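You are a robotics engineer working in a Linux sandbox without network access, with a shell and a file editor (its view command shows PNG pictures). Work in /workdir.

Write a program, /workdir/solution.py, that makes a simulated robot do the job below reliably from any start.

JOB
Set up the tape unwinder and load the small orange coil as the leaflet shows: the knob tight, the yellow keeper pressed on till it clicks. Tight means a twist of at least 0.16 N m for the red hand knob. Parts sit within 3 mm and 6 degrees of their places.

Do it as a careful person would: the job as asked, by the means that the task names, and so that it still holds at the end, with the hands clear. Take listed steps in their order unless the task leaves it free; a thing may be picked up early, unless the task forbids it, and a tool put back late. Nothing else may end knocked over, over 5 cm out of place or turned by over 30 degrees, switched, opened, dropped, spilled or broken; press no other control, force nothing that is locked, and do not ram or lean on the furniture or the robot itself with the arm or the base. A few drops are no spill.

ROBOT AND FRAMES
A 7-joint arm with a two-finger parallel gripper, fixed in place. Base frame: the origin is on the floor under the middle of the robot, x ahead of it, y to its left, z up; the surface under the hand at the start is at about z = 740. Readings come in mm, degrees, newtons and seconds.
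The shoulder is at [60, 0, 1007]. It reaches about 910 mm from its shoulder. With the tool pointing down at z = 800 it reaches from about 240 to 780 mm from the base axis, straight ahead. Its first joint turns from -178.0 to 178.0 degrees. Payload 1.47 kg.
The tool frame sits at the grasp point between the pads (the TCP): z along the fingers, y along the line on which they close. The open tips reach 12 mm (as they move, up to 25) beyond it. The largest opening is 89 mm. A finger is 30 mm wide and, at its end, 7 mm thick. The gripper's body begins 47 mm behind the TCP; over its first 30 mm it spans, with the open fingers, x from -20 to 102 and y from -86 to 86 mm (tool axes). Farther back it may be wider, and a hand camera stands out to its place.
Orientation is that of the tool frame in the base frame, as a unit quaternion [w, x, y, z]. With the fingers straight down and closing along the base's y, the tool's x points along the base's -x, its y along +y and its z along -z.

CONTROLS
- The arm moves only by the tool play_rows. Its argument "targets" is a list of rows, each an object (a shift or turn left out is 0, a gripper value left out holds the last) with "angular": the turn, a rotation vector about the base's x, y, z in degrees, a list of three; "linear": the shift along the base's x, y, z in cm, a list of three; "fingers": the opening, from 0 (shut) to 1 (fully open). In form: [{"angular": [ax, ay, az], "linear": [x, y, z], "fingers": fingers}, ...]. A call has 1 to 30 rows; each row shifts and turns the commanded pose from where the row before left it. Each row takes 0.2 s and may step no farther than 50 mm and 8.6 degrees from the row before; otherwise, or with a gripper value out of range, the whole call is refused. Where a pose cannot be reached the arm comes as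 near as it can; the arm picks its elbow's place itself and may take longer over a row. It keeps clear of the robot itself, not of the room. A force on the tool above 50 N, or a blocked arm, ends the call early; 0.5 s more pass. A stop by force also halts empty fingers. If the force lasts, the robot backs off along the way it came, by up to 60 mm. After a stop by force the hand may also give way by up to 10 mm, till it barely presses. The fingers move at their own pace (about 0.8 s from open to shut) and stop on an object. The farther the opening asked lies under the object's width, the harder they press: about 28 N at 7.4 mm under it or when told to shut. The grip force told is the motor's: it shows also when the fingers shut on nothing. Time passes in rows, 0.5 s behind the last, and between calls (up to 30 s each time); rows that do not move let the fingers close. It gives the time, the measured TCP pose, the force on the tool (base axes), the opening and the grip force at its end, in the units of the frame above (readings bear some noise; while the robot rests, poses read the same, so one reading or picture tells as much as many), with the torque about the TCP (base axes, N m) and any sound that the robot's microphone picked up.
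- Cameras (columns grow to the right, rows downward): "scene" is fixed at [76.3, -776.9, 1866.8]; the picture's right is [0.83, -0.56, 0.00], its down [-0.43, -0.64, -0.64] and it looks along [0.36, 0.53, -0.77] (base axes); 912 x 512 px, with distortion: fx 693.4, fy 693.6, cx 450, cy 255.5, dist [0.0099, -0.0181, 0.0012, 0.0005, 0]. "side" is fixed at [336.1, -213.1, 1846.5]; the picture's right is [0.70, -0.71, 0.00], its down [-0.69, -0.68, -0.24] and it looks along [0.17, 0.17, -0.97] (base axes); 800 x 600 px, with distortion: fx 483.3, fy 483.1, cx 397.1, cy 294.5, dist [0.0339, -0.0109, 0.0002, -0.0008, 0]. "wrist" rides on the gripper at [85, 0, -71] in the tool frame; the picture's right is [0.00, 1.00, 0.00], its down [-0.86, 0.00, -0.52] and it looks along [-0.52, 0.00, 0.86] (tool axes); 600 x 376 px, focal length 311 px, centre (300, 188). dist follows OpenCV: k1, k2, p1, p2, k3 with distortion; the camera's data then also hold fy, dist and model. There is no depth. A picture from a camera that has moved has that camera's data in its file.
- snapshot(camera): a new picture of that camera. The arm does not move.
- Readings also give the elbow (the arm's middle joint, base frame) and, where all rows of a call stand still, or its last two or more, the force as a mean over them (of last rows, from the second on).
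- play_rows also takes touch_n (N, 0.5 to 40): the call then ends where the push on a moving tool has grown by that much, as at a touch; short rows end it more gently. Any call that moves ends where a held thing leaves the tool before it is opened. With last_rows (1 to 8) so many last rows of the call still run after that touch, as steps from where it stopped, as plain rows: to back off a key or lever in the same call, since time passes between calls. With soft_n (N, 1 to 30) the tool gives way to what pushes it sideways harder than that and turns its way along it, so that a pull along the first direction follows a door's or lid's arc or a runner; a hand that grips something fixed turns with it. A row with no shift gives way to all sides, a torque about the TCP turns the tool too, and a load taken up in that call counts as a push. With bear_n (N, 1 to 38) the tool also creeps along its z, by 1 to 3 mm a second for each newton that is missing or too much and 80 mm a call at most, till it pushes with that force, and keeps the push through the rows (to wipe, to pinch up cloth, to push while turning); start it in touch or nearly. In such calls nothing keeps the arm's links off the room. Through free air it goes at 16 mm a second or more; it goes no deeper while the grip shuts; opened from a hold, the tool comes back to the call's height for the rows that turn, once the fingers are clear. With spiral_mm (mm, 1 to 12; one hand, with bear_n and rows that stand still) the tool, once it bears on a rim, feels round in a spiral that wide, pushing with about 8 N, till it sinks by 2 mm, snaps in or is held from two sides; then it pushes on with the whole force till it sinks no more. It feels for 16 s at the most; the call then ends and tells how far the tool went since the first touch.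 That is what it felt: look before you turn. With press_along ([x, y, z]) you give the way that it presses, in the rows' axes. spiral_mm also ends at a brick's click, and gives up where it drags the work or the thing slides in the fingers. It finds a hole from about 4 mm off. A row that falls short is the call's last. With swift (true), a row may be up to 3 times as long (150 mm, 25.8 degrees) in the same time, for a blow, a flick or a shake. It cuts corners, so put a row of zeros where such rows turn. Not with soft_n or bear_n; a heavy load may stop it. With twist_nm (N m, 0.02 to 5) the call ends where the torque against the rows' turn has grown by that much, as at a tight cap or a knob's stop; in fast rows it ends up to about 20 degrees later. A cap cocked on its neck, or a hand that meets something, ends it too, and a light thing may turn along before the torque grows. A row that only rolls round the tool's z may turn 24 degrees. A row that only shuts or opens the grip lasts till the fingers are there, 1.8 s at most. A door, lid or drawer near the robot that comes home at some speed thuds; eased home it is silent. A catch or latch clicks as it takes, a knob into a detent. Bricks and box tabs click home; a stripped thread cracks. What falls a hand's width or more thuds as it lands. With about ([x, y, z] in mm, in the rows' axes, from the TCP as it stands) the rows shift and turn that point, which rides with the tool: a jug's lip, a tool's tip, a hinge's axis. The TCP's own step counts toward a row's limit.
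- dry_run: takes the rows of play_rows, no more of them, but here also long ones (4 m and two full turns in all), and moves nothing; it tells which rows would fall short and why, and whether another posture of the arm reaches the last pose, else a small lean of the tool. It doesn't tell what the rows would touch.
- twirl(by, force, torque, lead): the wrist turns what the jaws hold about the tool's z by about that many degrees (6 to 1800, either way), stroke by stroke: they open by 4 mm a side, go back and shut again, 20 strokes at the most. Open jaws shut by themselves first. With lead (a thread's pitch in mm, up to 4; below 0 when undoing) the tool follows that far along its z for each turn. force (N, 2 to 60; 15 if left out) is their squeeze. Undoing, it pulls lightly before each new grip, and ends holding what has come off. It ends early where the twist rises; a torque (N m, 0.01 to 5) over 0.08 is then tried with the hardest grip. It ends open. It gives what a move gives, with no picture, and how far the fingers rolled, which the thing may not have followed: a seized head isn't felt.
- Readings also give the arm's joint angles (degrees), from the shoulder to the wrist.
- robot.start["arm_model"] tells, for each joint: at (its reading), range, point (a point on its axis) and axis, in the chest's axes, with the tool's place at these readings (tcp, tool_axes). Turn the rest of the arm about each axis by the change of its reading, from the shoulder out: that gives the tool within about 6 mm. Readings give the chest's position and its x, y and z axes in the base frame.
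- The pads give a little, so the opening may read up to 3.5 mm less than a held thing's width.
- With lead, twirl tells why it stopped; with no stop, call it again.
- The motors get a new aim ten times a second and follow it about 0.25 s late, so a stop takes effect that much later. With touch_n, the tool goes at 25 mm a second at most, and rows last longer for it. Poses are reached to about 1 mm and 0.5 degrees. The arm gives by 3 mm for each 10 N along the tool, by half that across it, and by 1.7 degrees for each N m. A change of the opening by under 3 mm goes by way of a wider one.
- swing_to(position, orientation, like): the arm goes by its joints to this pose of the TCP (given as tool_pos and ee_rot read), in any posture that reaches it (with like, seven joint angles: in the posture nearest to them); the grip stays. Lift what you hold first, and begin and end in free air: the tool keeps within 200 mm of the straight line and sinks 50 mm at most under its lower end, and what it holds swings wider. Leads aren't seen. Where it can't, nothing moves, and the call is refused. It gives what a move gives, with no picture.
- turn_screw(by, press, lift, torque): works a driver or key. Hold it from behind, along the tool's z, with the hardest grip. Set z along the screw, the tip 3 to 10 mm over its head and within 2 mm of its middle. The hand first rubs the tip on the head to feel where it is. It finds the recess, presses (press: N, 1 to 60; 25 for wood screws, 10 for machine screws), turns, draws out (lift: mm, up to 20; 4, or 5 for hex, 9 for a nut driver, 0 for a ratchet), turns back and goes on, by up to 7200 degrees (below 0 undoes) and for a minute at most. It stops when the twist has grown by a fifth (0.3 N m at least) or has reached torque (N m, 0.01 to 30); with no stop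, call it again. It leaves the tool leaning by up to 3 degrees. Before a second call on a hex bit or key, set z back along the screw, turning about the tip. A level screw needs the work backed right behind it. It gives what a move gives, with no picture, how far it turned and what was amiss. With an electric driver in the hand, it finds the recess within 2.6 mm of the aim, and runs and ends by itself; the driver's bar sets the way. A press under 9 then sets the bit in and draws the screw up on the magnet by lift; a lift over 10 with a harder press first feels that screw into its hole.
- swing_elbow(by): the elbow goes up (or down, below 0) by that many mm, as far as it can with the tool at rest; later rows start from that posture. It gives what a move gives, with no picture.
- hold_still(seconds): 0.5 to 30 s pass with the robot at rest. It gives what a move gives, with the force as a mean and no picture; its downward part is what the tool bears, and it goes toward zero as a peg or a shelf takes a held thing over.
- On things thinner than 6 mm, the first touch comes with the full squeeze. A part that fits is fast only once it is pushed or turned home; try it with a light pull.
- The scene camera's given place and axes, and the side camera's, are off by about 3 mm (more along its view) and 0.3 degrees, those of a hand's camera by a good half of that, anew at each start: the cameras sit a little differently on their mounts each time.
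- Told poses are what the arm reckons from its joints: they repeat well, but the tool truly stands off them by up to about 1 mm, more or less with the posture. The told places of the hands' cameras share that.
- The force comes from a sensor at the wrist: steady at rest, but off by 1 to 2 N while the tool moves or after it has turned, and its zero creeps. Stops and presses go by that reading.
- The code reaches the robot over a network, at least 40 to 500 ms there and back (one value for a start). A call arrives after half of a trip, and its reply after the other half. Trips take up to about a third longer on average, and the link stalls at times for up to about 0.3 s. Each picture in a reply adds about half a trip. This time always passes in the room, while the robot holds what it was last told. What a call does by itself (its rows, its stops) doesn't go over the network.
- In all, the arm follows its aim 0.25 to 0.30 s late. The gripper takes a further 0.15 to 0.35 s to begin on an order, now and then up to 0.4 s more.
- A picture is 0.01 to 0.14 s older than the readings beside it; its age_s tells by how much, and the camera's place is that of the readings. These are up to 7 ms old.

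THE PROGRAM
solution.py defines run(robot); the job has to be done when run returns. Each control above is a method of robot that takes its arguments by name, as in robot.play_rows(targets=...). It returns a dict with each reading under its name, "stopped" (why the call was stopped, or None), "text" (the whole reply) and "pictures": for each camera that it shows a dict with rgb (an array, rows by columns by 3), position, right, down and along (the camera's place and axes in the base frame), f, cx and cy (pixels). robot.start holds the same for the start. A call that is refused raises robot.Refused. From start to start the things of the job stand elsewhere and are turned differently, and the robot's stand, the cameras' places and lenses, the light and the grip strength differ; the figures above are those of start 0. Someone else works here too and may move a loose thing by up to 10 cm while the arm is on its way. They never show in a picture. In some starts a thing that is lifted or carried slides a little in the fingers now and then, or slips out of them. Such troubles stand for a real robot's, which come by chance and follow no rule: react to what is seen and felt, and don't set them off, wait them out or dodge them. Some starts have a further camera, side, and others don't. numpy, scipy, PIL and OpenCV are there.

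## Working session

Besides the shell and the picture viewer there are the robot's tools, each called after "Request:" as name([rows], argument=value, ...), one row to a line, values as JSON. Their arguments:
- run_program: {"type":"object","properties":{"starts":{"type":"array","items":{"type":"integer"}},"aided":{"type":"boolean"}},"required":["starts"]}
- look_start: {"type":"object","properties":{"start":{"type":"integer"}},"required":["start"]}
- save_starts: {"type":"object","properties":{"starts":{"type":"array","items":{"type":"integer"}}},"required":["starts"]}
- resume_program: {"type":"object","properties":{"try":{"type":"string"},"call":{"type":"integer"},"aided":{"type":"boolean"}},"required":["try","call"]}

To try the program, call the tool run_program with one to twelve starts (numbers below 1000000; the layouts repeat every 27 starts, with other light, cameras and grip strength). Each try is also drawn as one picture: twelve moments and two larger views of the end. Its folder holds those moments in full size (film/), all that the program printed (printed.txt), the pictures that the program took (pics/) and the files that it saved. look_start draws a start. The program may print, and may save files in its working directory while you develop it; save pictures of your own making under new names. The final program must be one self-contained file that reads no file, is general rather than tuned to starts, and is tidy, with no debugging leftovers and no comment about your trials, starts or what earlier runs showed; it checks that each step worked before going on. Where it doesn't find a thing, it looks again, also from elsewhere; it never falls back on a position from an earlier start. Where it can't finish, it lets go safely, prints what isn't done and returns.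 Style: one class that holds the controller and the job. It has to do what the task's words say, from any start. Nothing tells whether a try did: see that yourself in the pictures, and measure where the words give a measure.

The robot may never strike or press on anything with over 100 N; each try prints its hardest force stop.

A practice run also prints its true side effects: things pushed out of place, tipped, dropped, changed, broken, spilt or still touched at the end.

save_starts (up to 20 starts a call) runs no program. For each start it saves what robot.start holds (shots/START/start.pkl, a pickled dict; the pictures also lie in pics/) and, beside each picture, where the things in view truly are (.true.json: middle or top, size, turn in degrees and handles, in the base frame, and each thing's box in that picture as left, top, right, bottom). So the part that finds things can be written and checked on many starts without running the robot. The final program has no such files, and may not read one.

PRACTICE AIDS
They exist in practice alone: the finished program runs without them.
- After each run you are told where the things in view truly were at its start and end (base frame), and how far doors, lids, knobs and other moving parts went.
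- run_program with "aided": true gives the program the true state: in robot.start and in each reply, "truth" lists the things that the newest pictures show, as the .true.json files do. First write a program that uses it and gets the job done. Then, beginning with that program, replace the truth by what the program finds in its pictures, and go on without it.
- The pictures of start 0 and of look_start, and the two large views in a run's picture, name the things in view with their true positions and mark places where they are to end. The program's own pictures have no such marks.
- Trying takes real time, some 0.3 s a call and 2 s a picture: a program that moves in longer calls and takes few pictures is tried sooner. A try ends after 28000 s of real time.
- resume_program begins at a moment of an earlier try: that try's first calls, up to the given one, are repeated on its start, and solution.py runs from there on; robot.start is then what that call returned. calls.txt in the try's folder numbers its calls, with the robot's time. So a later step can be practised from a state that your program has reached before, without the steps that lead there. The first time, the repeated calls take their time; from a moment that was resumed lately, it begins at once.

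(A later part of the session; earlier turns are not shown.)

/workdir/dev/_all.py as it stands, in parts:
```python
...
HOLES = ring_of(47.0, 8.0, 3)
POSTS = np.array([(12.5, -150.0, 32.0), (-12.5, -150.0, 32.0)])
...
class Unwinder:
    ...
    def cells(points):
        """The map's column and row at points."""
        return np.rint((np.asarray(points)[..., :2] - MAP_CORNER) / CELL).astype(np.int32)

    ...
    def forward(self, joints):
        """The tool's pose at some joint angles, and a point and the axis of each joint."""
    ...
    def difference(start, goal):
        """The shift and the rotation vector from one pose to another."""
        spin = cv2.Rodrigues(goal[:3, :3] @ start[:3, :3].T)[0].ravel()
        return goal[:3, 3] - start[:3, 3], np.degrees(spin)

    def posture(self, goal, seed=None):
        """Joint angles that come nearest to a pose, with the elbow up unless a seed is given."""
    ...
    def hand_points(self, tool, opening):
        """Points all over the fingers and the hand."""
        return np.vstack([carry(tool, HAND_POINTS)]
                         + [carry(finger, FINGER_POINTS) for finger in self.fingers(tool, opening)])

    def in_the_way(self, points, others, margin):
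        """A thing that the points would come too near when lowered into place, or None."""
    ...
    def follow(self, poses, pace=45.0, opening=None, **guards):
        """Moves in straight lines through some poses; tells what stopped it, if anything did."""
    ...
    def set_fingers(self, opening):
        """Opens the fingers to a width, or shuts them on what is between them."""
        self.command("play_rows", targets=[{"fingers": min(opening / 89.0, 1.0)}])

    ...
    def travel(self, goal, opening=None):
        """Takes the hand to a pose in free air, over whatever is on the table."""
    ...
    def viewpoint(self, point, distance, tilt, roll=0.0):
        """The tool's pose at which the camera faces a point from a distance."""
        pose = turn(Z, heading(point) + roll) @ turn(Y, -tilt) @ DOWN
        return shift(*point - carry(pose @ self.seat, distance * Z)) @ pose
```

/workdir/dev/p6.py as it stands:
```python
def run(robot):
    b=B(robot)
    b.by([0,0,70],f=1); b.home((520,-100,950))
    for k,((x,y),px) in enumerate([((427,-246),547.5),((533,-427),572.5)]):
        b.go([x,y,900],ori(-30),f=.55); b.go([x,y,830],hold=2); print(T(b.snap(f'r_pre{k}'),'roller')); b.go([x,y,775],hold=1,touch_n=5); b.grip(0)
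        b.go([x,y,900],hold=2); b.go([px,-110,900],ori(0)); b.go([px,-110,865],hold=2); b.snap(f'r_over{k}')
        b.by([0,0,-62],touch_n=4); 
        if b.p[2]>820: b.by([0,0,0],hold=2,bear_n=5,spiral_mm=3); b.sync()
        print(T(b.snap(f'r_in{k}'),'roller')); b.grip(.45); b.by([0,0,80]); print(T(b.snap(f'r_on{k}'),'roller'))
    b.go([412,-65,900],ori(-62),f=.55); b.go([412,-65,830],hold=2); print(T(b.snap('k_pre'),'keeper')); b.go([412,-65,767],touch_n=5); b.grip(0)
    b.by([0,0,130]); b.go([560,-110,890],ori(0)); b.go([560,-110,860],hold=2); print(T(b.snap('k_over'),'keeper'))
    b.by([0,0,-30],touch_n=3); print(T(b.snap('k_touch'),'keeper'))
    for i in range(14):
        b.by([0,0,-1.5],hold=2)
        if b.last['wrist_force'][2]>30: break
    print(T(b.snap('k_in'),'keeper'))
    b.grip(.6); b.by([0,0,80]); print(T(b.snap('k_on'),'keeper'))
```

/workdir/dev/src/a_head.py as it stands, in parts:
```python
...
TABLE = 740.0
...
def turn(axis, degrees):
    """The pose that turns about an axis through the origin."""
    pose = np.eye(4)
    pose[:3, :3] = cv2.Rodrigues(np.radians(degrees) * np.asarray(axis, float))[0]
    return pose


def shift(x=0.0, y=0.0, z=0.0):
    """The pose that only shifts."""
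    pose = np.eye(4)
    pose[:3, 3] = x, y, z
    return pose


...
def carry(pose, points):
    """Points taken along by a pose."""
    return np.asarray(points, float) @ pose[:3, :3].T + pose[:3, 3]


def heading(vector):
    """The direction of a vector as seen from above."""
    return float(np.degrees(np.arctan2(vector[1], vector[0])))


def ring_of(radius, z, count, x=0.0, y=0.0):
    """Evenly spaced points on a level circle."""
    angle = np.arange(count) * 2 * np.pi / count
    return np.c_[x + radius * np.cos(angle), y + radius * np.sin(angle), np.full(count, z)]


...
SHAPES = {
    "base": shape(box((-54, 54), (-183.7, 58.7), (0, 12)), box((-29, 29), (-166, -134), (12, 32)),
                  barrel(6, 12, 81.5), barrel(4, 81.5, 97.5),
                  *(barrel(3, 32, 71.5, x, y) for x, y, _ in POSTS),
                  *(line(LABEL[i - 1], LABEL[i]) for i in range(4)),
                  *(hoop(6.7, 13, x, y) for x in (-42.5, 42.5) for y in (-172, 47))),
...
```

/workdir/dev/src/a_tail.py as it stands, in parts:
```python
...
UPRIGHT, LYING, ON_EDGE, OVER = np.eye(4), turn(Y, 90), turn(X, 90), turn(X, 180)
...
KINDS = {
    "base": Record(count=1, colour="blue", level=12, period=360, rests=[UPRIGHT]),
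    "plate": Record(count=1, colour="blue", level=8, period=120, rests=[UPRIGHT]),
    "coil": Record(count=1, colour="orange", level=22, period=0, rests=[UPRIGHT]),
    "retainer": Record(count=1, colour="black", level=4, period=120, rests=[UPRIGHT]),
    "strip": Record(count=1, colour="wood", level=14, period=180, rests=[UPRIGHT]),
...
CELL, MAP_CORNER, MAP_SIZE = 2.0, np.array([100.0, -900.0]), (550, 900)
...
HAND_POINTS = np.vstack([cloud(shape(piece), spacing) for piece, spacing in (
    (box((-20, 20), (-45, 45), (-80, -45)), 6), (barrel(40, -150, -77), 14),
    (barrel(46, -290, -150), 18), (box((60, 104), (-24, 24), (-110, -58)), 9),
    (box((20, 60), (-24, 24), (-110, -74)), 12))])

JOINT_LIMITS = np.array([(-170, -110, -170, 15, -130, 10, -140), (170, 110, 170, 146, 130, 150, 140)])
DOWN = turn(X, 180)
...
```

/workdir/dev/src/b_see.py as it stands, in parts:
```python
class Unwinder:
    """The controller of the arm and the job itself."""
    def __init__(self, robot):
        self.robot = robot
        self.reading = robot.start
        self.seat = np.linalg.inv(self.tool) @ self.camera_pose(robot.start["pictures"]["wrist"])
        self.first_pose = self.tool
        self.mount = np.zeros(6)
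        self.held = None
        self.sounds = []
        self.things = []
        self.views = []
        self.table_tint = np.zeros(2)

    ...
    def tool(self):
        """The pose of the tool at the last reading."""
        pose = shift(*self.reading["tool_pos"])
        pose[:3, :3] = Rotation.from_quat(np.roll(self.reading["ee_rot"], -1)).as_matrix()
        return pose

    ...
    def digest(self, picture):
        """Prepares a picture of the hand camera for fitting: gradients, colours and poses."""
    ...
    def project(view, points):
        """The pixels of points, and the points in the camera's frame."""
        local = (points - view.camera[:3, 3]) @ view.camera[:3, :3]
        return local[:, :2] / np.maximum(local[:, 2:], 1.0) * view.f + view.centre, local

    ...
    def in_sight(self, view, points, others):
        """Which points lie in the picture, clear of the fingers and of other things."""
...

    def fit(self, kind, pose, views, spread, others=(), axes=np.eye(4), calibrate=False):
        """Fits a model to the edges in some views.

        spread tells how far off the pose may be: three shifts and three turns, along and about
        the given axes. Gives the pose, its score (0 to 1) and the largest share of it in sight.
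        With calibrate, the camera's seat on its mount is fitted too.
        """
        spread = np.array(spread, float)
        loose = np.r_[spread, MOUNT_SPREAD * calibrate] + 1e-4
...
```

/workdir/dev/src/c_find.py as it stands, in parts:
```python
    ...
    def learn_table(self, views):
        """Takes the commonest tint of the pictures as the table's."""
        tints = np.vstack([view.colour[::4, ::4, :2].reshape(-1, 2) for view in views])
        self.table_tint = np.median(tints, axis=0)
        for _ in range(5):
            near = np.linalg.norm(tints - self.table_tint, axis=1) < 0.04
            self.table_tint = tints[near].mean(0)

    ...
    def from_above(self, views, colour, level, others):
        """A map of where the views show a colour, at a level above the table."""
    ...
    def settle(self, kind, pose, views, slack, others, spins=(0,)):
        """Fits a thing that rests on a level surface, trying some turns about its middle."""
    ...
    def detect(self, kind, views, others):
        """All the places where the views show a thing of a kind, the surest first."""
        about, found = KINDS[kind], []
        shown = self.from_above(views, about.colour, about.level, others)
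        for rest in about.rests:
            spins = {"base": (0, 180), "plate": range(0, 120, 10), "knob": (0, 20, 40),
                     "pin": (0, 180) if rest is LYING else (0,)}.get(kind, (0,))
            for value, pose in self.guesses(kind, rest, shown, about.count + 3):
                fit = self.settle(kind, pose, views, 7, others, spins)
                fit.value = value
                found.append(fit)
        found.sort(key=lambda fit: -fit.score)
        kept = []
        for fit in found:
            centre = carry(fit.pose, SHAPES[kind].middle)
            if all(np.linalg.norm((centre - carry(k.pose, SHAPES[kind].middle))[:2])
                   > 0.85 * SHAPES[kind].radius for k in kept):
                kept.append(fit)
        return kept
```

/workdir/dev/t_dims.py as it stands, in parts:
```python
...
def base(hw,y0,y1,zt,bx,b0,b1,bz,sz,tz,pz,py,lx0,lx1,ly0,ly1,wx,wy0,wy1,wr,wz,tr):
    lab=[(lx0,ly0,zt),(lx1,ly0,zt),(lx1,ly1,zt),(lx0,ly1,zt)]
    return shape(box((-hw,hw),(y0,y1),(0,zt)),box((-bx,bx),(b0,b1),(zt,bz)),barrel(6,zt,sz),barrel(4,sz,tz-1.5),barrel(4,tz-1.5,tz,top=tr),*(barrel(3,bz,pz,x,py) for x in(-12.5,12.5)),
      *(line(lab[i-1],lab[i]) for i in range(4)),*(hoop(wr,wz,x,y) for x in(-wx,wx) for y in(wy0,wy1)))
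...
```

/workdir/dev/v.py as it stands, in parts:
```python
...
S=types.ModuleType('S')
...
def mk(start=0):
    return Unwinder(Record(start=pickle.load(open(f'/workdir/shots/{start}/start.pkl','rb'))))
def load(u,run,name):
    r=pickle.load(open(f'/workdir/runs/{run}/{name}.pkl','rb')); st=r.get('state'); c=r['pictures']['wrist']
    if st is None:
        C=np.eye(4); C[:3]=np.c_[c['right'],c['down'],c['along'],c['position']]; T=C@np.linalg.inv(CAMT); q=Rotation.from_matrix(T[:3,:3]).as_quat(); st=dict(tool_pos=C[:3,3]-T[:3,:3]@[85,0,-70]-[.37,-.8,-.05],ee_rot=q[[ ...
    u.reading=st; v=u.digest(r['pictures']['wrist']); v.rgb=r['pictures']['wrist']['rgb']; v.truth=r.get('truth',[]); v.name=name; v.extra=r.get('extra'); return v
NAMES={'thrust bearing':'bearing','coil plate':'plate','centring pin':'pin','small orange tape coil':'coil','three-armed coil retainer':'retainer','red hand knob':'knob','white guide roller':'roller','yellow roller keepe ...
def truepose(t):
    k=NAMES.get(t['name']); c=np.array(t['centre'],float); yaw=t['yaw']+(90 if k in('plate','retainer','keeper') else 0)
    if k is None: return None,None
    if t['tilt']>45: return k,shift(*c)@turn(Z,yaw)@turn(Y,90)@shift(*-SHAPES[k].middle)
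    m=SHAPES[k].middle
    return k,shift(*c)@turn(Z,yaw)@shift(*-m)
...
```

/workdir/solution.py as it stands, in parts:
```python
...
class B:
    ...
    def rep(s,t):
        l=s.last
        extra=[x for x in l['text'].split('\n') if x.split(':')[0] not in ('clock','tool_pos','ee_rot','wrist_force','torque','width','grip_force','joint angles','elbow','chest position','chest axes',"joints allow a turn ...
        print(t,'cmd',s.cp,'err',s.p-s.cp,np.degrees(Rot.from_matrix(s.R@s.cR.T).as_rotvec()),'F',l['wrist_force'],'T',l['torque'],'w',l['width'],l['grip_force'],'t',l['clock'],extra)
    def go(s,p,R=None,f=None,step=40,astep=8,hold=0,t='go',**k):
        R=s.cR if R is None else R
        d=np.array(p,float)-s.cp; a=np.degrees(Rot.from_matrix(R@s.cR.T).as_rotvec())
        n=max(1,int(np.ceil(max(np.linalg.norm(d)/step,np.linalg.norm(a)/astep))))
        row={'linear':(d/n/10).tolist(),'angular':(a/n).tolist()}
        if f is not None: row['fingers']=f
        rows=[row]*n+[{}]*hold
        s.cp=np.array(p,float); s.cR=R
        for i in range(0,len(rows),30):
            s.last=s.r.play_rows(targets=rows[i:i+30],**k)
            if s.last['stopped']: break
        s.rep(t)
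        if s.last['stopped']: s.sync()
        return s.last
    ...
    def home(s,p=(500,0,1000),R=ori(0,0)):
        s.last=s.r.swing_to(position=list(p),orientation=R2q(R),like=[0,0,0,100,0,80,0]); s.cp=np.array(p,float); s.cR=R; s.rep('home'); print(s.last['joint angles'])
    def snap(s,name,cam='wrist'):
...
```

```bash
cd /workdir/dev
python3 - <<'E'
s=open('src/a_tail.py').read()
s=s.replace("[(-170, -110, -170, 15, -130, 10, -140), (170, 110, 170, 146, 130, 150, 140)]","[(-170, -110, -170, 33, -110, -75, -140), (170, 110, 170, 170, 110, 150, 140)]")
s=s.replace("JOINT_LIMITS =",'''
def grip(width, floor, low, high, x=0.0, angles=range(0, 180, 15), cost=0.0):
    """Ways to pinch an upright part: the pads, width apart, meet it at x between two heights.

    The fingertips stay floor above the part's foot. Angles give the line of closing.
    """
    return [Record(width=width, floor=floor, ends=np.array([(x, 0, low), (x, 0, high)]),
                   across=turn(Z, angle)[:3, 0], cost=cost) for angle in angles]


def around(grips, angles):
    """The same ways to pinch, repeated around a part's axis."""
    return [Record(**{**vars(g), "ends": carry(turn(Z, a), g.ends),
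                      "across": carry(turn(Z, a), g.across)}) for g in grips for a in angles]


GRIPS = {
    "bearing": grip(42, 7, 0, 16),
    "plate": grip(32, 14, 8, 36),
    "pin": grip(14, 12.5, 7, 27) + grip(14, 4, 7, 27, cost=60),
    "coil": around(grip(30, 3, 0, 22, x=71, angles=[0]), range(0, 360, 15)),
    "retainer": grip(30, 6, 4, 18) + around(grip(16, 0.8, 0, 4, 60, [90], 80), (0, 120, 240)),
    "knob": grip(37, 5, 5, 18, angles=range(0, 180, 30)),
    "roller": grip(24, 10, 0, 30),
    "keeper": grip(22, 3, 0, 14, angles=[90]) + grip(52, 3, 0, 14, angles=[0], cost=25),
}
LYING_GRIPS = {
    "pin": grip(14, 1.2, 7, 27, angles=[90]),
    "roller": grip(24, 3, 0, 30, angles=[90]),
}
TILTS = (0, 10, -10, 20, -20, 30, -30, 38, 45, 51, 56)

# The room that is left around the hand, and what it costs to make do with that much.
MARGINS = ((7.0, 0), (4.0, 15), (2.2, 40), (1.0, 80))

JOINT_LIMITS =''')
open('src/a_tail.py','w').write(s)
E
cat > src/e_plan.py <<'E'

    # ---------------------------------------------------------------- planning

    def others(self, *apart):
        """The things whose place is known, apart from the given ones."""
        return [thing for thing in self.things if thing.state not in ("held", "lost")
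                and not any(thing is one for one in apart)]

    @staticmethod
    def lean(pose):
        """How far a pose's z axis is off the vertical."""
        return float(np.degrees(np.arccos(min(abs(pose[2, 2]), 1.0))))

    def grips(self, thing):
        """The ways to pinch a thing as it lies, the best first."""
        upright = abs(thing.pose[2, 2]) > 0.7
        foot = carry(thing.pose, SHAPES[thing.kind].corners)[:, 2].min()
        options = []
        for way in (GRIPS if upright else LYING_GRIPS).get(thing.kind, []):
            ends = carry(thing.pose, way.ends)
            contact = np.linspace(*ends, 21)
            spots = contact[:1] if upright else contact[::2]
            tip = self.tip(way.width)
            for side, tilt, spot in itertools.product((90, -90), TILTS, spots):
                tool = turn(Z, heading(thing.pose[:3, :3] @ way.across) + side) @ turn(Y, -tilt) @ DOWN
                end = spot + 10 * tool[:3, 2]
                end[2] = foot + way.floor + 15 * abs(tool[2, 0])
                tool[:3, 3] = end - tip * tool[:3, 2]
                on_pad = carry(np.linalg.inv(tool), contact)
                share = np.mean((np.abs(on_pad[:, 0]) < 14.5) & (on_pad[:, 2] < tip - 0.5))
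                if share >= 0.3:
                    options.append(Record(tool=tool, width=way.width,
                                          cost=way.cost + abs(tilt) + 50 * (1 - share)))
        return sorted(options, key=lambda option: option.cost)

    def effort(self, tool, opening, others):
        """The cost of bringing the hand down to a pose: infinite if it cannot get there."""
        wrist = tool[:3, 3] - 247 * tool[:3, 2] - self.shoulder
        along = wrist @ tool[:3, 2]
        if np.hypot(along, np.linalg.norm(wrist - along * tool[:3, 2]) - 76) > 648:
            return np.inf
        points = self.hand_points(tool, opening)
        if points[:len(HAND_POINTS), 2].min() < TABLE + 9 or points[:, 2].min() < TABLE + 0.3:
            return np.inf
        cost = next((price for margin, price in MARGINS
                     if not self.in_the_way(points, others, margin)), np.inf)
        if cost == np.inf or self.in_the_way(points[:len(HAND_POINTS)], others, 3.0):
            return np.inf
        arm = self.posture(tool)
        links = np.linspace(arm.places[3], arm.places[5], 8)
        if (not arm.reached or links[:, 2].min() < TABLE + 70 or self.in_the_way(links, others, 62)
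                or not self.posture(shift(z=HOVER) @ tool, arm.joints).reached):
            return np.inf
        roll, stretch = abs(arm.joints[6]), max(0.0, 55 - arm.joints[3])
        return cost + 0.1 * roll + 0.3 * max(0.0, roll - 100) + 2 * stretch

    def best_placing(self, hold, width, targets, others, limit=np.inf):
        """The cheapest of some target poses for a part that sits in the hand at hold."""
        best = None
        for target in sorted(targets, key=lambda target: target.cost):
            if target.cost >= limit:
                break
            tool = target.pose @ np.linalg.inv(hold)
            if tool[2, 2] < 0 and self.lean(tool) < target.lean:
                cost = target.cost + self.effort(tool, width + RELEASE, others)
                if cost < limit:
                    best, limit = Record(pose=target.pose, cost=cost), cost
        return best

    def choose(self, thing, targets, others=None):
        """The best grip on a thing with which it can be brought to one of some targets."""
        others = self.others(thing) if others is None else others
        best, tried = None, 0
        for option in self.grips(thing):
            limit = best.cost if best else np.inf
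            if option.cost >= limit or tried > 40:
                break
            hold = np.linalg.inv(option.tool) @ thing.pose
            lean = np.degrees(np.arccos(np.clip(-hold[2, 2], -1, 1)))
            if targets and lean >= targets[0].lean:
                continue
            cost, opening = min((option.cost + price + self.effort(option.tool, opening, others), opening)
                                for price, opening in ((0, option.width + 14), (20, option.width + 7)))
            if cost < limit:
                tried += 1
                placing = self.best_placing(hold, option.width, targets, others, limit - cost)
                if placing or not targets:
                    best = Record(hold=hold, width=option.width, opening=opening,
                                  cost=cost + (placing.cost if placing else 0))
        return best

    def free_spots(self, thing):
        """Upright poses for a thing on free table, where a level hand can get at it again."""
        size = np.linalg.norm(SHAPES[thing.kind].corners[:, :2], axis=1).max()
        free = self.table.copy()
        for other in self.others(thing):
            spots = self.cells(carry(other.pose, SHAPES[other.kind].corners))
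            cv2.fillConvexPoly(free, cv2.convexHull(spots), 0)
        cv2.circle(free, self.cells(self.base.pose[:3, 3]).tolist(), int(125 / CELL), 0, -1)
        room = cv2.distanceTransform(free, cv2.DIST_L2, 5) * CELL - size
        grid = np.array(list(itertools.product(range(300, 720, 30), range(-600, 601, 30))))
        column, row = self.cells(grid).T
        reach = np.linalg.norm(grid - self.shoulder[:2], axis=1)
        cost = (0.05 * np.linalg.norm(grid - thing.pose[:2, 3], axis=1)
                + 0.5 * np.maximum(0, 80 - room[row, column]) + 0.05 * np.abs(reach - 560))
        cost[(room[row, column] < 35) | (reach < 330) | (reach > 655)] = np.inf
        targets = []
        while np.isfinite(cost.min()) and len(targets) < 5 * 18:
            spot = grid[np.argmin(cost)]
            targets += [Record(pose=shift(*spot, TABLE) @ turn(Z, yaw), cost=cost.min(), lean=78)
                        for yaw in range(0, 360, 20)]
            cost[np.linalg.norm(grid - spot, axis=1) < 100] = np.inf
        return targets
E
cat > t_plan.py <<'E'
from v import *
import re
S.HOVER=75.; S.RELEASE=8.
def world(s):
    u=mk(s); tr={}
    for f in glob.glob(f'../shots/{s}/pics/*.true.json'):
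        for t in json.load(open(f))['things']: tr[(t['name'],tuple(t['centre']))]=t
    return u,tr
if __name__=='__main__':
  for s in range(27):
    u,tr=world(s); print(s,len(tr),end='; ')
E
python3 t_plan.py; grep -o "leaflet[^;]*;" ../runs/*/*.txt | head -3; ls ../runs/012_start16
```

```text
0 11; 1 11; 2 11; 3 12; 4 11; 5 11; 6 11; 7 11; 8 11; 9 11; 10 11; 11 11; 12 11; 13 11; 14 11; 15 11; 16 11; 17 11; 18 11; 19 11; 20 11; 21 11; 22 11; 23 12; 24 11; 25 11; 26 11; calls.txt
film
film.png
n0.pkl
n1.pkl
pics
printed.txt
s0.pkl
s1.pkl
s2.pkl
scene.pkl
solution.py
```

```bash
cd /workdir/dev; cat > src/f_handle.py <<'E'

    # ---------------------------------------------------------------- keeping track of things

    def overlook(self, points, distance=450, tilt=31):
        """Takes pictures from high above some points of the table."""
        views = []
        for point in points:
            self.travel(self.viewpoint(np.array([*point[:2], TABLE]), distance, tilt), 89)
            views.append(self.look())
        return views

    def recognise(self, views, kinds=KINDS):
        """Finds in some views the things whose place is not known."""
        for kind in kinds:
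            missing = [t for t in self.things if t.kind == kind and t.state == "lost"]
            for thing, fit in zip(missing, self.detect(kind, views, self.others()) if missing else []):
                thing.pose, thing.state = fit.pose, "loose"
                self.read_bands(thing, views)

    def read_bands(self, thing, views):
        """Turns the coil's model so that its x axis runs through the two pale bands."""
        if thing.kind != "coil":
            return
        angles = np.arange(90) * np.pi / 45
        points, wave = carry(thing.pose, ring_of(71, 22, 90)), 0j
        for view in views:
            seen = self.in_sight(view, points, [])
            if seen.sum() > 45:
                column, row = np.rint(self.project(view, points[seen])[0]).astype(int).T
                red = view.colour[row, column, 0]
                wave += (np.maximum(np.median(red) - red - 0.05, 0) * np.exp(2j * angles[seen])).sum()
        thing.pose = thing.pose @ turn(Z, np.degrees(np.angle(wave)) / 2)

    def survey(self):
        """Finds the unwinder, sets the camera right on it, and finds everything else."""
        first = self.viewpoint(SURVEY[0], 450, 31)
        self.command("swing_to", position=first[:3, 3].tolist(), like=self.posture(first).joints.tolist(),
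                     orientation=np.roll(Rotation.from_matrix(first[:3, :3]).as_quat(), 1).tolist())
        self.views = self.overlook(SURVEY)
        self.learn_table(self.views)
        self.recognise(self.views, ["base"])
        if self.base.state == "lost":
            self.views += self.overlook(SURVEY[::-1], 400, 20)
            self.recognise(self.views, ["base"])
        if self.base.state == "lost":
            raise RuntimeError("the unwinder is not to be seen")
        self.base.state = "fixed"
        self.find_leaflet()
        middle = carry(self.base.pose, (0, -65, 25))
        close = []
        for roll, tilt, distance in ((-100, 0, 290), (0, 31, 250), (0, 0, 250), (100, 0, 290)):
            self.travel(self.viewpoint(middle, distance, tilt, roll), 89)
            close.append(self.look())
        for slack in (5, 2):
            self.base.pose = self.fit("base", self.base.pose, close, (slack, slack, 0, 0, 0, 1),
                                      calibrate=True).pose
        self.recognise(self.views)
        shown = (self.from_above(self.views, "table", 0, []) > 0.5).astype(np.uint8)
        labels, _ = ndimage.label(cv2.morphologyEx(shown, cv2.MORPH_OPEN, np.ones((15, 15))))
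        cells = np.argwhere(labels == np.argmax(np.bincount(labels[labels > 0])))[:, ::-1]
        cv2.fillConvexPoly(self.table, cv2.convexHull(cells.astype(np.int32)), 1)

    def find_leaflet(self):
        """Finds the leaflet's board behind the unwinder, so that the hand keeps off it."""
        self.things.append(Record(kind="leaflet", state="fixed", pose=self.base.pose @ shift(262, -58)))

    def search(self, thing):
        """Looks for a lost thing: where it was last, then over the whole table."""
        if thing.pose is not None:
            near = thing.pose[:3, 3] * min(1, 760 / np.linalg.norm(thing.pose[:2, 3]))
            self.recognise(self.overlook([near], 380), [thing.kind])
        for distance, tilt in ((450, 31), (400, 18)):
            if thing.state != "lost":
                return
            views = self.overlook(SURVEY, distance, tilt)
            for other in self.things:
                if other.state == "loose":
                    other.state = "lost"
            self.recognise(views)
        if thing.state == "lost":
            raise RuntimeError(f"the {thing.kind} is not to be found")

    def spot(self, thing, view):
        """Measures a loose thing closely; tells whether it is still there."""
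        lying_pin = thing.kind == "pin" and self.lean(thing.pose) > 45
        fit = self.settle(thing.kind, thing.pose, [view], 8, self.others(thing),
                          (0, 180) if lying_pin else (0,))
        if fit.score < SURE or fit.shown < 0.3:
            return False
        thing.pose = fit.pose
        return True

    # ---------------------------------------------------------------- taking and putting

    def take(self, thing, targets):
        """Picks a thing up so that it can go to one of the targets; tells whether there is a way."""
        for _ in range(4):
            plan = self.choose(thing, targets)
            if plan is None:
                return False
            hover = shift(z=HOVER) @ thing.pose @ np.linalg.inv(plan.hold)
            self.travel(hover, plan.opening)
            if not self.spot(thing, self.look()):
                thing.state = "lost"
                raise RuntimeError(f"the {thing.kind} is not where it was")
            goal = thing.pose @ np.linalg.inv(plan.hold)
            move, spin = self.difference(hover, shift(z=HOVER) @ goal)
            if np.linalg.norm(move) < 3 and np.linalg.norm(spin) < 8:
                break
        else:
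            raise RuntimeError(f"the {thing.kind} does not keep its place")
        self.follow([shift(z=42) @ goal], pace=20)
        self.follow([shift(z=6) @ goal], touch_n=5)
        if self.tool[2, 3] < goal[2, 3] + 9:
            self.follow([goal], touch_n=5)
        if self.tool[2, 3] > goal[2, 3] + 3:
            raise RuntimeError(f"the fingers met something over the {thing.kind}")
        self.set_fingers(0)
        if abs(self.reading["width"] - plan.width + 0.5) > 3.5:
            self.set_fingers(plan.opening)
            raise RuntimeError(f"the fingers did not get hold of the {thing.kind}")
        hold = np.linalg.inv(self.tool) @ thing.pose
        hold[1, 3] = plan.hold[1, 3]
        self.held, thing.state = Record(thing=thing, pose=hold, width=plan.width), "held"
        self.follow([shift(z=30) @ self.tool], pace=10)
        return True

    def check_hold(self, view):
        """Sees whether the held part has moved in the fingers, and allows for it."""
        kind, others = self.held.thing.kind, self.others()
        pose = view.tool @ self.held.pose
        still = self.fit(kind, pose, [view], (0.1, 0.1, 0.1, 0, 0, 0), others, view.tool)
        moved = self.fit(kind, pose, [view], (8, 0.5, 8, 1, 12, 1), others, view.tool)
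        if moved.score > still.score + 0.12:
            self.held.pose = np.linalg.inv(view.tool) @ moved.pose

    def put(self, targets):
        """Lowers the held part onto the best of some targets and lets go of it."""
        thing, width = self.held.thing, self.held.width
        target = self.best_placing(self.held.pose, width, targets, self.others())
        if target is None:
            raise RuntimeError(f"the {thing.kind} cannot be brought to its place")
        self.travel(shift(z=target.entry + 14) @ target.pose @ np.linalg.inv(self.held.pose))
        self.check_hold(self.look())
        goal = target.pose @ np.linalg.inv(self.held.pose)
        self.follow([shift(z=target.entry + 12) @ goal])
        self.follow([shift(z=target.entry + 4) @ goal], pace=5)
        self.follow([shift(z=-1.5 if target.entry else -5) @ goal], touch_n=3)
        for radius in (3, 4, 5) if target.entry else ():
            if self.tool[2, 3] < goal[2, 3] + 1.5:
                break
            self.command("play_rows", targets=[{}] * 3, bear_n=5, spiral_mm=radius, press_along=[0, 0, -1])
        if self.tool[2, 3] > goal[2, 3] + 3.5:
            raise RuntimeError(f"the {thing.kind} does not go into its place")
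        if thing.kind == "keeper" and target.entry:
            self.press_home()
        thing.pose = self.tool @ self.held.pose
        self.let_go(width + RELEASE)
        return target

    def let_go(self, opening):
        """Opens the fingers and draws the hand straight up."""
        if self.held:
            self.held.thing.state, self.held = "loose", None
        self.set_fingers(opening)
        self.follow([shift(z=30) @ self.tool], pace=10)
        self.follow([shift(z=HOVER - 30) @ self.tool], pace=25)

    def move_aside(self, thing):
        """Stands a thing upright on free table; tells whether there is a way to."""
        spots = self.free_spots(thing)
        if not spots or not self.take(thing, spots):
            return False
        self.set_down(spots)
        return True

    def set_down(self, spots):
        """Stands the held thing on one of some free spots."""
        thing = self.held.thing
        self.put(spots)
        thing.pose = shift(*thing.pose[:2, 3], TABLE) @ turn(Z, heading(thing.pose[:3, 0]))
        if not self.spot(thing, self.look()):
            thing.state = "lost"
E
cat > src/g_job.py <<'E'

    # ---------------------------------------------------------------- the job

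    def part(self, kind):
        """The one thing of a kind."""
        return next(thing for thing in self.things if thing.kind == kind)

    def seats(self, kind):
        """The free places of a kind of part on the unwinder, with each turn it may have there."""
        step = STEPS[kind]
        origin = self.part(step.on).pose
        taken = [t.pose[:2, 3] for t in self.things if t.kind == kind and t.state == "placed"]
        targets = []
        for place in step.places:
            pose = origin @ shift(*place)
            if all(np.linalg.norm(pose[:2, 3] - other) > 10 for other in taken):
                for yaw in range(0, 360, KINDS[kind].period or 15):
                    turned = pose @ turn(Z, yaw + (BANDS if kind == "coil" else 0))
                    targets.append(Record(pose=shift(z=step.short) @ turned, seat=turned, lean=22,
                                          entry=step.entry - step.short,
                                          cost=70 * (kind == "coil" and yaw % 180 > 0)))
        return targets

    def seated(self, thing, seat, view):
        """Tells whether a picture shows a part on its seat."""
        turning = 8 * (thing.kind in ("plate", "retainer", "keeper", "knob"))
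        fit = self.fit(thing.kind, seat, [view], (1, 1, 5, 0, 0, turning), self.others(thing))
        if fit.score < SURE or np.linalg.norm(fit.pose[:3, 3] - seat[:3, 3]) > 3:
            return False
        thing.pose = shift(*seat[:3, 3]) @ turn(Z, heading(fit.pose[:3, 0]))
        return True

    def clear_for_plate(self):
        """Moves aside the parts that the plate would hit or shut in."""
        plate = self.part("plate")
        above = Record(kind="plate", pose=self.seats("plate")[0].seat)
        for thing in self.things:
            if thing.state == "loose" and thing.kind in GRIPS and thing is not plate:
                corners = carry(thing.pose, SHAPES[thing.kind].corners)
                gap = np.linalg.norm(corners[:, :2] - above.pose[:2, 3], axis=1).min() - 100
                if gap < 100:
                    others = self.others(thing, plate)
                    now, later = (self.choose(thing, [], o) for o in (others, others + [above]))
                    if gap < 6 or (now and (not later or later.cost > now.cost + 35)):
                        self.fetch(thing, [])

    def fetch(self, thing, targets):
        """Picks a thing up for a seat, or else moves it, or what hems it in, to free table."""
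        if targets and self.take(thing, targets):
            return True
        if self.move_aside(thing):
            return False
        near = sorted((t for t in self.others(thing) if t.state == "loose" and t.kind in GRIPS),
                      key=lambda t: np.linalg.norm(t.pose[:2, 3] - thing.pose[:2, 3]))
        for other in near[:4]:
            if self.choose(thing, self.free_spots(thing), self.others(thing, other)):
                if self.move_aside(other):
                    return False
        raise RuntimeError(f"there is no way to get hold of the {thing.kind}")

    def install(self, kind):
        """Puts one part of a kind in its place, trying again when something goes wrong."""
        trouble = None
        for _ in range(10):
            try:
                spare = [t for t in self.things if t.kind == kind and t.state != "placed"]
                thing = min(spare, key=lambda t: np.inf if t.state == "lost" else
                            getattr(self.choose(t, []), "cost", 1e6))
                if thing.state == "lost":
                    self.search(thing)
                if kind == "plate":
                    self.clear_for_plate()
                if not self.fetch(thing, self.seats(kind)):
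                    continue
                target = self.put(self.seats(kind))
                view = self.look()
                if not self.seated(thing, target.seat, view):
                    thing.state = "lost"
                    raise RuntimeError(f"the {kind} is not seen in its place")
                thing.state = "placed"
                if kind == "pin":
                    self.seated(self.part("plate"), self.part("plate").pose, view)
                return
            except RuntimeError as error:
                trouble = error
                self.recover(error)
        raise RuntimeError(str(trouble or f"the {kind} could not be brought within reach"))

    def recover(self, error):
        """Gets the hand up and empty after a step has failed."""
        print("Trouble:", error)
        try:
            self.follow([shift(z=HOVER) @ self.tool], pace=15)
            if self.held:
                self.set_down(self.free_spots(self.held.thing))
        except RuntimeError as further:
            print("Trouble:", further)

    def tighten(self):
        """Screws the knob down till it is tight."""
        knob = self.part("knob")
        grasp = shift(*knob.pose[:2, 3], knob.pose[2, 3] + 28) @ turn(Z, heading(self.tool[:3, 0])) @ DOWN
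        self.travel(shift(z=40) @ grasp, 52)
        self.follow([shift(z=12) @ grasp], pace=10)
        self.follow([grasp], touch_n=5)
        for _ in range(8):
            stopped = self.command("twirl", by=900, force=15, torque=TIGHT, lead=1.25)
            if stopped:
                break
        self.let_go(55)
        seat = self.base.pose @ shift(z=82.5) @ turn(Z, heading(knob.pose[:3, 0]))
        view = self.look()
        down = any(self.seated(knob, seat @ turn(Z, yaw), view) for yaw in (0, 15, 30, 45))
        if not (down and stopped and "torque" in stopped):
            raise RuntimeError("the knob did not come tight")

    def press_home(self):
        """Presses the held keeper down till it clicks."""
        for force in (10, 20, 30):
            self.command("play_rows", targets=[{}] * 5, bear_n=force, press_along=[0, 0, -1])
            if any("snap" in sound or "click" in sound for sound in self.sounds):
                return
        raise RuntimeError("the keeper does not click")

    def run(self):
        """Does the whole job, and says what is left undone if it cannot."""
        to_do = [kind for kind, step in STEPS.items() for _ in step.places]
        try:
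            self.survey()
            while to_do:
                self.sounds.clear()
                self.install(to_do[0])
                if to_do[0] == "knob":
                    self.tighten()
                to_do.pop(0)
            print("The unwinder is set up and loaded.")
        except (RuntimeError, self.robot.Refused) as error:
            print(f"Not done: {', '.join(to_do)} ({error}).")
        self.follow([shift(z=60) @ self.tool], pace=20)


def run(robot):
    """Sets up the tape unwinder."""
    Unwinder(robot).run()
E
python3 - <<'E'
s=open('src/a_tail.py').read()
s=s.replace("JOINT_LIMITS =",'''# The steps of the leaflet: what each part goes on and where, how far above its seat it starts to
# enter, and how far short of it the part is let go, so that the palm stays off the spindle.
STEPS = {
    "bearing": Record(on="base", places=[(0, 0, 12)], entry=86, short=16),
    "plate": Record(on="base", places=[(0, 0, 28)], entry=70, short=0),
    "pin": Record(on="plate", places=HOLES - (0, 0, 7.5), entry=8, short=0),
    "coil": Record(on="plate", places=[(0, 0, 8)], entry=27, short=0),
    "retainer": Record(on="plate", places=[(0, 0, 36)], entry=34, short=0),
    "knob": Record(on="base", places=[(0, 0, 90)], entry=8, short=0),
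    "roller": Record(on="base", places=POSTS, entry=40, short=0),
    "keeper": Record(on="base", places=[(0, -150, 63)], entry=9, short=0),
}
BANDS = -53.0  # the direction of the coil's pale bands in the leaflet
TIGHT = 0.24  # N m
HOVER = 75.0  # how far over a grip the hand stops to look
RELEASE = 8.0  # how much the fingers open to let go
SURE = 0.35  # the least score of a fit that is believed
SURVEY = [carry(turn(Z, bearing), (radius, 0, TABLE)) for radius, bearing in (
    (450, 0), (450, 45), (740, 50), (740, 17), (740, -17), (740, -50), (450, -45))]

JOINT_LIMITS =''')
open('src/a_tail.py','w').write(s)
s=open('src/b_see.py').read()
s=s.replace("        self.things = []\n",'''        self.things = [Record(kind=kind, state="lost", pose=None)
                       for kind, about in KINDS.items() for _ in range(about.count)]
        self.base = self.part("base")
        self.shoulder = self.forward(np.array(robot.start["joint angles"]))[1][1]
        self.table = np.zeros(MAP_SIZE[::-1], np.uint8)
''')
open('src/b_see.py','w').write(s)
s=open('src/e_plan.py').read()
s=s.replace("best, limit = Record(pose=target.pose, cost=cost), cost","best, limit = Record(**{**vars(target), \"cost\": cost}), cost")
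s=s.replace("cost=cost.min(), lean=78)\n                        for yaw","cost=cost.min(), lean=78,\n                               entry=0) for yaw")
open('src/e_plan.py','w').write(s)
s=open('src/c_find.py').read()
s=s.replace('''                fit.value = value
                found.append(fit)
        found.sort(key=lambda fit: -fit.score)''','''                fit.rank = fit.score + 0.3 * value + 0.1 * (kind == "pin" and rest is LYING)
                if fit.rank > 0.55:
                    found.append(fit)
        found.sort(key=lambda fit: -fit.rank)''')
open('src/c_find.py','w').write(s)
E
cat > hooks.py <<'E'


# ---- development hooks
import pickle, time, traceback
np.set_printoptions(precision=1, suppress=True, linewidth=200)
NAMES={'thrust bearing':'bearing','coil plate':'plate','centring pin':'pin','small orange tape coil':'coil','three-armed coil retainer':'retainer','red hand knob':'knob','white guide roller':'roller','yellow roller keeper':'keeper'}
def desc(p): return f"({p[0,3]:.1f},{p[1,3]:.1f},{p[2,3]:.1f}) y{heading(p[:3,0]):.0f} t{Unwinder.lean(p):.1f}"
class Dev(Unwinder):
    n=0; calls=0; logf=None; last_truth=[]
    def log(s,*a):
        if s.logf is None: s.logf=open('log.txt','w')
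        print(f"[{s.calls} {s.reading['clock']:.0f}s]",*a,file=s.logf,flush=True)
    def state(s):
        return dict(things=[dict(vars(t)) for t in s.things],mount=s.mount,tint=s.table_tint,held=None if not s.held else (s.held.thing.kind,s.held.pose,s.held.width),start={k:v for k,v in s.robot.start.items()} if s.n==0 else None)
    def look(s):
        r=dict(s.robot.snapshot(camera='wrist')); s.calls+=1
        r['state']={k:v for k,v in s.reading.items() if k!='pictures'}; r['extra']=s.state()
        pickle.dump(r,open(f'v{s.n:02d}.pkl','wb')); s.last_truth=r.get('truth',[]); s.n+=1
        s.log('look',s.n-1,desc(s.tool))
        return s.digest(r['pictures']['wrist'])
    def truth_near(s,kind,pose):
        c=carry(pose,SHAPES[kind].middle); o=[t for t in s.last_truth if NAMES.get(t['name'])==kind]
        if not o: return ''
        t=min(o,key=lambda t:np.linalg.norm(t['centre']-c)); return f"est-true {c-t['centre']} tilt {t['tilt']}"
    def command(s,control,**k):
        s.calls+=1
        try: return super().command(control,**k)
        finally:
            r=s.reading; ex=[x for x in r['text'].split('\n') if x.split(':')[0] not in ('clock','tool_pos','ee_rot','wrist_force','torque','width','grip_force','joint angles','elbow','chest position','chest axes',"joints allow a turn about the tool's z of",'mean force')]
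            s.log('   ',control if control!='play_rows' else len(k['targets']),{a:b for a,b in k.items() if a in('touch_n','bear_n','spiral_mm','by')} or '',desc(s.tool),'w',r['width'],'F',np.array(r['wrist_force']),'J',np.array(r['joint angles']).round(0).astype(int),' '.join(ex)[:260])
    def fit(s,kind,pose,views,spread,*a,**k):
        r=super().fit(kind,pose,views,spread,*a,**k)
        if len(views)==1 and not getattr(s,'quiet',0) or k.get('calibrate'): s.log('  fit',kind,spread,desc(r.pose),'d',r.pose[:3,3]-pose[:3,3],f'score {r.score:.2f} shown {r.shown:.2f}',s.truth_near(kind,r.pose),np.round(s.mount,2).tolist() if k.get('calibrate') else '')
        return r
    def detect(s,kind,views,others):
        s.quiet=1; r=super().detect(kind,views,others); s.quiet=0
        s.log('detect',kind,'; '.join(f'{desc(f.pose)} {f.score:.2f}/{f.rank:.2f}' for f in r)); return r
    def take(s,thing,targets):
        s.log('TAKE',thing.kind,desc(thing.pose),'seat' if targets[0].entry else 'aside'); r=super().take(thing,targets); s.log('took',r); return r
    def put(s,targets):
        s.log('PUT',s.held.thing.kind); r=super().put(targets); s.log('put at',desc(r.pose),round(r.cost)); return r
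    def recover(s,e):
        s.log('TROUBLE',e); super().recover(e)
def run(robot):
    d=Dev(robot)
    try: d.run()
    except Exception: print(traceback.format_exc()[-900:])
    d.log('END'); print('clock',d.reading['clock'],'pictures',d.n)
E
cat > build.sh <<'E'
cd /workdir; if [ "$1" = final ]; then cat dev/src/*.py > solution.py; else cat dev/src/*.py dev/hooks.py $1 > solution.py; fi; python3 -c "import solution" && wc -l solution.py
E
sh build.sh
cat > t_plan.py <<'E'
from v import *
for s in [int(a) for a in sys.argv[1:]] or (2,4,6,8,9,11,16,18,21,22,23,24):
    u=mk(s); things,u.mount=pickle.load(open(f'/tmp/th{s}.pkl','rb')); tr={}
    for f in glob.glob(f'../shots/{s}/pics/*.true.json'):
        for t in json.load(open(f))['things']: tr[(t['name'],tuple(t['centre']))]=t
    u.things=[Record(kind=t.kind,pose=t.pose,state='fixed' if t.kind=='base' else 'loose') for t in things if t.kind in('base','strip','retainer') ]; u.base=u.things[0]; u.find_leaflet()
    for t in tr.values():
        k,p=truepose(t)
        if k=='retainer' and s!=24: continue
        if k=='retainer': u.things=[x for x in u.things if x.kind!=k]
        if t['tilt']>45: p=min((x.pose for x in things if x.kind=='pin'),key=lambda q:np.linalg.norm(q[:3,3]-p[:3,3]))
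        u.things.append(Record(kind=k,pose=p,state='loose'))
    u.table[:]=0; cv2.rectangle(u.table,u.cells([270,-750]).tolist(),u.cells([1000,600]).tolist(),1,-1)
    t0=time.time(); out=[]
    def tl(h): return round(u.lean(thing.pose@np.linalg.inv(h)))
    for kind,step in STEPS.items():
        for _ in step.places:
            thing=min([t for t in u.things if t.kind==kind and t.state!='placed'],key=lambda t:getattr(u.choose(t,[]),'cost',1e6))
            if kind=='plate':
                def fetch(t,_):
                    sp=u.free_spots(t); p=u.choose(t,sp); out.append(f'clear {t.kind} {p and round(p.cost)}')
                    if p: t.pose=u.best_placing(p.hold,p.width,sp,u.others(t)).pose
                u.fetch=fetch; u.clear_for_plate()
            p=u.choose(thing,u.seats(kind))
            if not p:
                sp=u.free_spots(thing); p=u.choose(thing,sp); out.append(f'aside {kind} {p and (round(p.cost),tl(p.hold),p.width)}')
                if not p: thing.state='placed'; continue
                thing.pose=u.best_placing(p.hold,p.width,sp,u.others(thing)).pose; p=u.choose(thing,u.seats(kind))
            if not p: out.append('FAIL '+kind); thing.state='placed'; continue
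            out.append(f'{kind[:3]} {round(p.cost)}'+(f'/t{tl(p.hold)}' if tl(p.hold) else ''))
            thing.pose=u.best_placing(p.hold,p.width,u.seats(kind),u.others(thing)).seat; thing.state='placed'
    print(s,', '.join(out),f'{time.time()-t0:.0f}s')
E
python3 t_plan.py
```

```text
1183 solution.py
2 aside bearing (122, 51, 42), bea 39, clear pin 66, clear pin 70, clear knob 21, clear keeper 38, pla 16, pin 30, pin 30, pin 33, aside coil (107, 45, 30), coi 54, ret 26, kno 4, rol 18, rol 35, kee 31 60s
4 bea 40, clear roller 42, pla 15, pin 30, pin 31, pin 32, coi 51, aside retainer (94, 45, 30), ret 27, kno 5, rol 18, rol 63/t20, kee 37 43s
6 bea 40, clear roller 38, pla 16, pin 30, pin 31, pin 33, coi 52, aside retainer (85, 45, 30), ret 29, kno 5, rol 18, rol 34, aside keeper None 59s
8 aside bearing (98, 51, 42), bea 39, clear keeper 36, pla 18, pin 29, pin 30, pin 36, coi 63, ret 28, kno 4, rol 19, rol 96/t20, kee 31 58s
9 bea 39, pla 14, pin 30, pin 30, pin 33, coi 54, ret 30, kno 4, rol 17, rol 32, kee 35 51s
11 bea 40, pla 18, pin 30, pin 59/t20, aside pin (119, 51, 14), pin 33, coi 87/t20, ret 26, kno 4, rol 18, rol 35, kee 38 48s
16 bea 39, pla 17, aside pin None, aside pin (108, 20, 14), pin 30, pin 30, aside coil (97, 38, 30), coi 50, ret 84/t20, kno 18, rol 19, rol 36, kee 38 46s
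18 bea 40, pla 16, pin 30, pin 31, pin 32, coi 53, aside retainer (83, 45, 30), ret 26, kno 4, rol 21, aside roller (71, 30, 24), rol 34, kee 30 52s
21 bea 39, pla 17, pin 30, pin 30, pin 61/t20, aside coil (108, 45, 30), coi 56, ret 48/t10, kno 5, rol 18, rol 43, kee 30 51s
22 bea 41, clear pin None, pla 15, pin 45, pin 31, aside pin None, aside coil (111, 56, 30), coi 57, ret 47/t10, kno 4, rol 17, rol 35, kee 48 61sTraceback (most recent call last):
  File "/workdir/dev/t_plan.py", line 18, in <module>
    thing=min([t for t in u.things if t.kind==kind and t.state!='placed'],key=lambda t:getattr(u.choose(t,[]),'cost',1e6))
  File "/workdir/dev/t_plan.py", line 18, in <lambda>
    thing=min([t for t in u.things if t.kind==kind and t.state!='placed'],key=lambda t:getattr(u.choose(t,[]),'cost',1e6))
                                                                                               ~~~~~~~~^^^^^^
  File "/workdir/dev/_all.py", line 777, in choose
    cost, opening = min((option.cost + price + self.effort(option.tool, opening, others), opening)
                    ~~~^^^^^^^^^^^^^^^^^^^^^^^^^^^^^^^^^^^^^^^^^^^^^^^^^^^^^^^^^^^^^^^^^^^^^^^^^^^
                        for price, opening in ((0, option.width + 14), (20, option.width + 7)))
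                        ^^^^^^^^^^^^^^^^^^^^^^^^^^^^^^^^^^^^^^^^^^^^^^^^^^^^^^^^^^^^^^^^^^^^^^^
  File "/workdir/dev/_all.py", line 777, in <genexpr>
    cost, opening = min((option.cost + price + self.effort(option.tool, opening, others), opening)
                                               ~~~~~~~~~~~^^^^^^^^^^^^^^^^^^^^^^^^^^^^^^
  File "/workdir/dev/_all.py", line 740, in effort
    cost = next((price for margin, price in MARGINS
                 if not self.in_the_way(points, others, margin)), np.inf)
  File "/workdir/dev/_all.py", line 741, in <genexpr>
    if not self.in_the_way(points, others, margin)), np.inf)
           ~~~~~~~~~~~~~~~^^^^^^^^^^^^^^^^^^^^^^^^
  File "/workdir/dev/_all.py", line 613, in in_the_way
    model = SHAPES[other.kind]
            ~~~~~~^^^^^^^^^^^^
KeyError: None
```

```bash
cd /workdir/dev; python3 - <<'E'
import json,glob
for s in (3,23,30):
    for f in glob.glob(f'/workdir/shots/{s}/pics/*.true.json'):
        print(s,f[-20:],[t for t in json.load(open(f))['things'] if t['name'] not in ('thrust bearing','coil plate','centring pin','small orange tape coil','three-armed coil retainer','red hand knob','white guide roller','yellow roller keeper')])
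E
cat > t_p2.py <<'E'
from v import *
def setup(s):
    u=mk(s); things,u.mount=pickle.load(open(f'/tmp/th{s}.pkl','rb'))
    u.things=[Record(kind=t.kind,pose=t.pose,state='fixed' if t.kind=='base' else 'loose') for t in things]; u.base=u.things[0]; u.find_leaflet()
    u.table[:]=0; cv2.rectangle(u.table,u.cells([270,-750]).tolist(),u.cells([1000,600]).tolist(),1,-1); return u
def why(u,thing,n=400):
    import collections; c=collections.Counter(); others=u.others(thing)
    for o in u.grips(thing)[:n]:
        pts=u.hand_points(o.tool,o.width+7); w=u.in_the_way(pts,others,1.0); a=u.posture(o.tool)
        c[(round(u.lean(o.tool)),o.width,w and w.kind,bool(a.reached),bool(np.isfinite(u.effort(o.tool,o.width+7,others))))]+=1
    print(thing.kind,desc(thing.pose),heading(thing.pose[:3,2]),'base',desc(u.base.pose)); print(sorted(c.items(),key=str))
if __name__=='__main__':
    u=setup(6); why(u,u.part('keeper'))
    for s in (16,22):
        u=setup(s)
        for t in u.things:
            if t.kind=='pin' and t.pose[2,2]<.5: why(u,t)
E
python3 t_p2.py
```

```text
3 /000_wrist.true.json [{'name': 'leaflet', 'centre': [868.0, -93.0, 873.0], 'size': [420.0, 193.0, 265.0], 'yaw': -83.0, 'tilt': 0, 'foot_top_z': [740.0, 1005.0], 'box': [95, 251, 381, 376]}]
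3 s/000_side.true.json [{'name': 'leaflet', 'centre': [868.0, -93.0, 873.0], 'size': [420.0, 193.0, 265.0], 'yaw': -83.0, 'tilt': 0, 'foot_top_z': [740.0, 1005.0], 'box': [126, 228, 334, 453]}]
3 /000_scene.true.json [{'name': 'leaflet', 'centre': [868.0, -93.0, 873.0], 'size': [420.0, 193.0, 265.0], 'yaw': -83.0, 'tilt': 0, 'foot_top_z': [740.0, 1005.0], 'box': [457, 41, 663, 274]}]
23 /000_wrist.true.json [{'name': 'leaflet', 'centre': [837.0, -106.0, 873.0], 'size': [420.0, 193.0, 265.0], 'yaw': -89.0, 'tilt': 0, 'foot_top_z': [740.0, 1005.0], 'box': [97, 236, 436, 376]}]
23 s/000_side.true.json [{'name': 'leaflet', 'centre': [837.0, -106.0, 873.0], 'size': [420.0, 193.0, 265.0], 'yaw': -89.0, 'tilt': 0, 'foot_top_z': [740.0, 1005.0], 'box': [299, 33, 527, 273]}]
23 /000_scene.true.json [{'name': 'leaflet', 'centre': [837.0, -106.0, 873.0], 'size': [420.0, 193.0, 265.0], 'yaw': -89.0, 'tilt': 0, 'foot_top_z': [740.0, 1005.0], 'box': [363, 59, 579, 260]}]
30 /000_wrist.true.json []
30 s/000_side.true.json []
30 /000_scene.true.json []
keeper (709.5,-569.7,740.0) yaw 8.6 tilt 0.0 129.08739320513604 base (559.1,-60.7,740.0) yaw -0.1 tilt 0.0
[((0, 22, None, False, False), 2), ((0, 52, None, False, False), 2), ((10, 22, None, False, False), 4), ((10, 52, None, False, False), 4), ((20, 22, None, False, False), 4), ((20, 52, None, False, False), 4), ((30, 22, None, False, False), 4), ((30, 52, None, False, False), 4), ((38, 22, None, False, False), 2), ((38, 52, None, False, False), 2), ((45, 22, None, False, False), 2), ((45, 52, None, False, False), 2), ((51, 22, None, False, False), 2), ((51, 52, None, False, False), 2), ((56, 22, None, False, False), 2), ((56, 52, None, False, False), 2)]
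pin (628.8,-295.2,746.8) yaw -176.3 tilt 90.0 2.0981022452829388 base (560.5,-158.6,740.0) yaw 0.1 tilt 0.0
[((0, 14, 'bearing', True, False), 12), ((0, 14, None, True, True), 10), ((10, 14, 'base', True, False), 9), ((10, 14, 'bearing', True, False), 20), ((10, 14, None, True, False), 1), ((10, 14, None, True, True), 14), ((20, 14, 'base', True, False), 7), ((20, 14, 'bearing', False, False), 8), ((20, 14, 'bearing', True, False), 8), ((20, 14, None, False, False), 10), ((20, 14, None, True, False), 1), ((20, 14, None, True, True), 2), ((30, 14, 'base', True, False), 8), ((30, 14, 'bearing', False, False), 10), ((30, 14, 'bearing', True, False), 7), ((30, 14, None, False, False), 6), ((30, 14, None, True, True), 1), ((38, 14, 'base', True, False), 3), ((38, 14, 'bearing', False, False), 5), ((38, 14, 'bearing', True, False), 4), ((38, 14, None, False, False), 3), ((38, 14, None, True, False), 1), ((45, 14, 'base', True, False), 8), ((45, 14, 'bearing', False, False), 6), ((45, 14, None, False, False), 2), ((51, 14, 'base', False, False), 9), ((51, 14, 'bearing', False, False), 8), ((51, 14, None, False, False), 1), ((56, 14, 'base', False, False), 9), ((56, 14, 'bearing', False, False), 9)]
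pin (600.8,-356.8,746.9) yaw 88.5 tilt 90.0 -91.01460931370444 base (560.5,-158.6,740.0) yaw 0.1 tilt 0.0
[((0, 14, None, True, True), 22), ((10, 14, None, True, False), 2), ((10, 14, None, True, True), 42), ((20, 14, None, True, True), 36), ((30, 14, None, False, False), 16), ((30, 14, None, True, False), 2), ((30, 14, None, True, True), 14), ((38, 14, 'base', True, False), 6), ((38, 14, None, False, False), 8), ((38, 14, None, True, False), 2), ((45, 14, 'base', True, False), 8), ((45, 14, None, False, False), 8), ((51, 14, 'base', True, False), 9), ((51, 14, None, False, False), 9), ((56, 14, 'base', True, False), 9), ((56, 14, None, False, False), 9)]
pin (710.9,-132.1,746.9) yaw 178.8 tilt 90.0 179.22076844530096 base (609.1,-59.4,740.0) yaw 0.0 tilt 0.0
[((0, 14, None, True, True), 22), ((10, 14, None, True, False), 11), ((10, 14, None, True, True), 33), ((20, 14, None, False, False), 18), ((20, 14, None, True, False), 9), ((20, 14, None, True, True), 9), ((30, 14, None, False, False), 16), ((30, 14, None, True, False), 8), ((30, 14, None, True, True), 8), ((38, 14, None, False, False), 8), ((38, 14, None, True, True), 8), ((45, 14, None, False, False), 16), ((51, 14, None, False, False), 18), ((56, 14, 'leaflet', False, False), 9), ((56, 14, None, False, False), 9)]
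```

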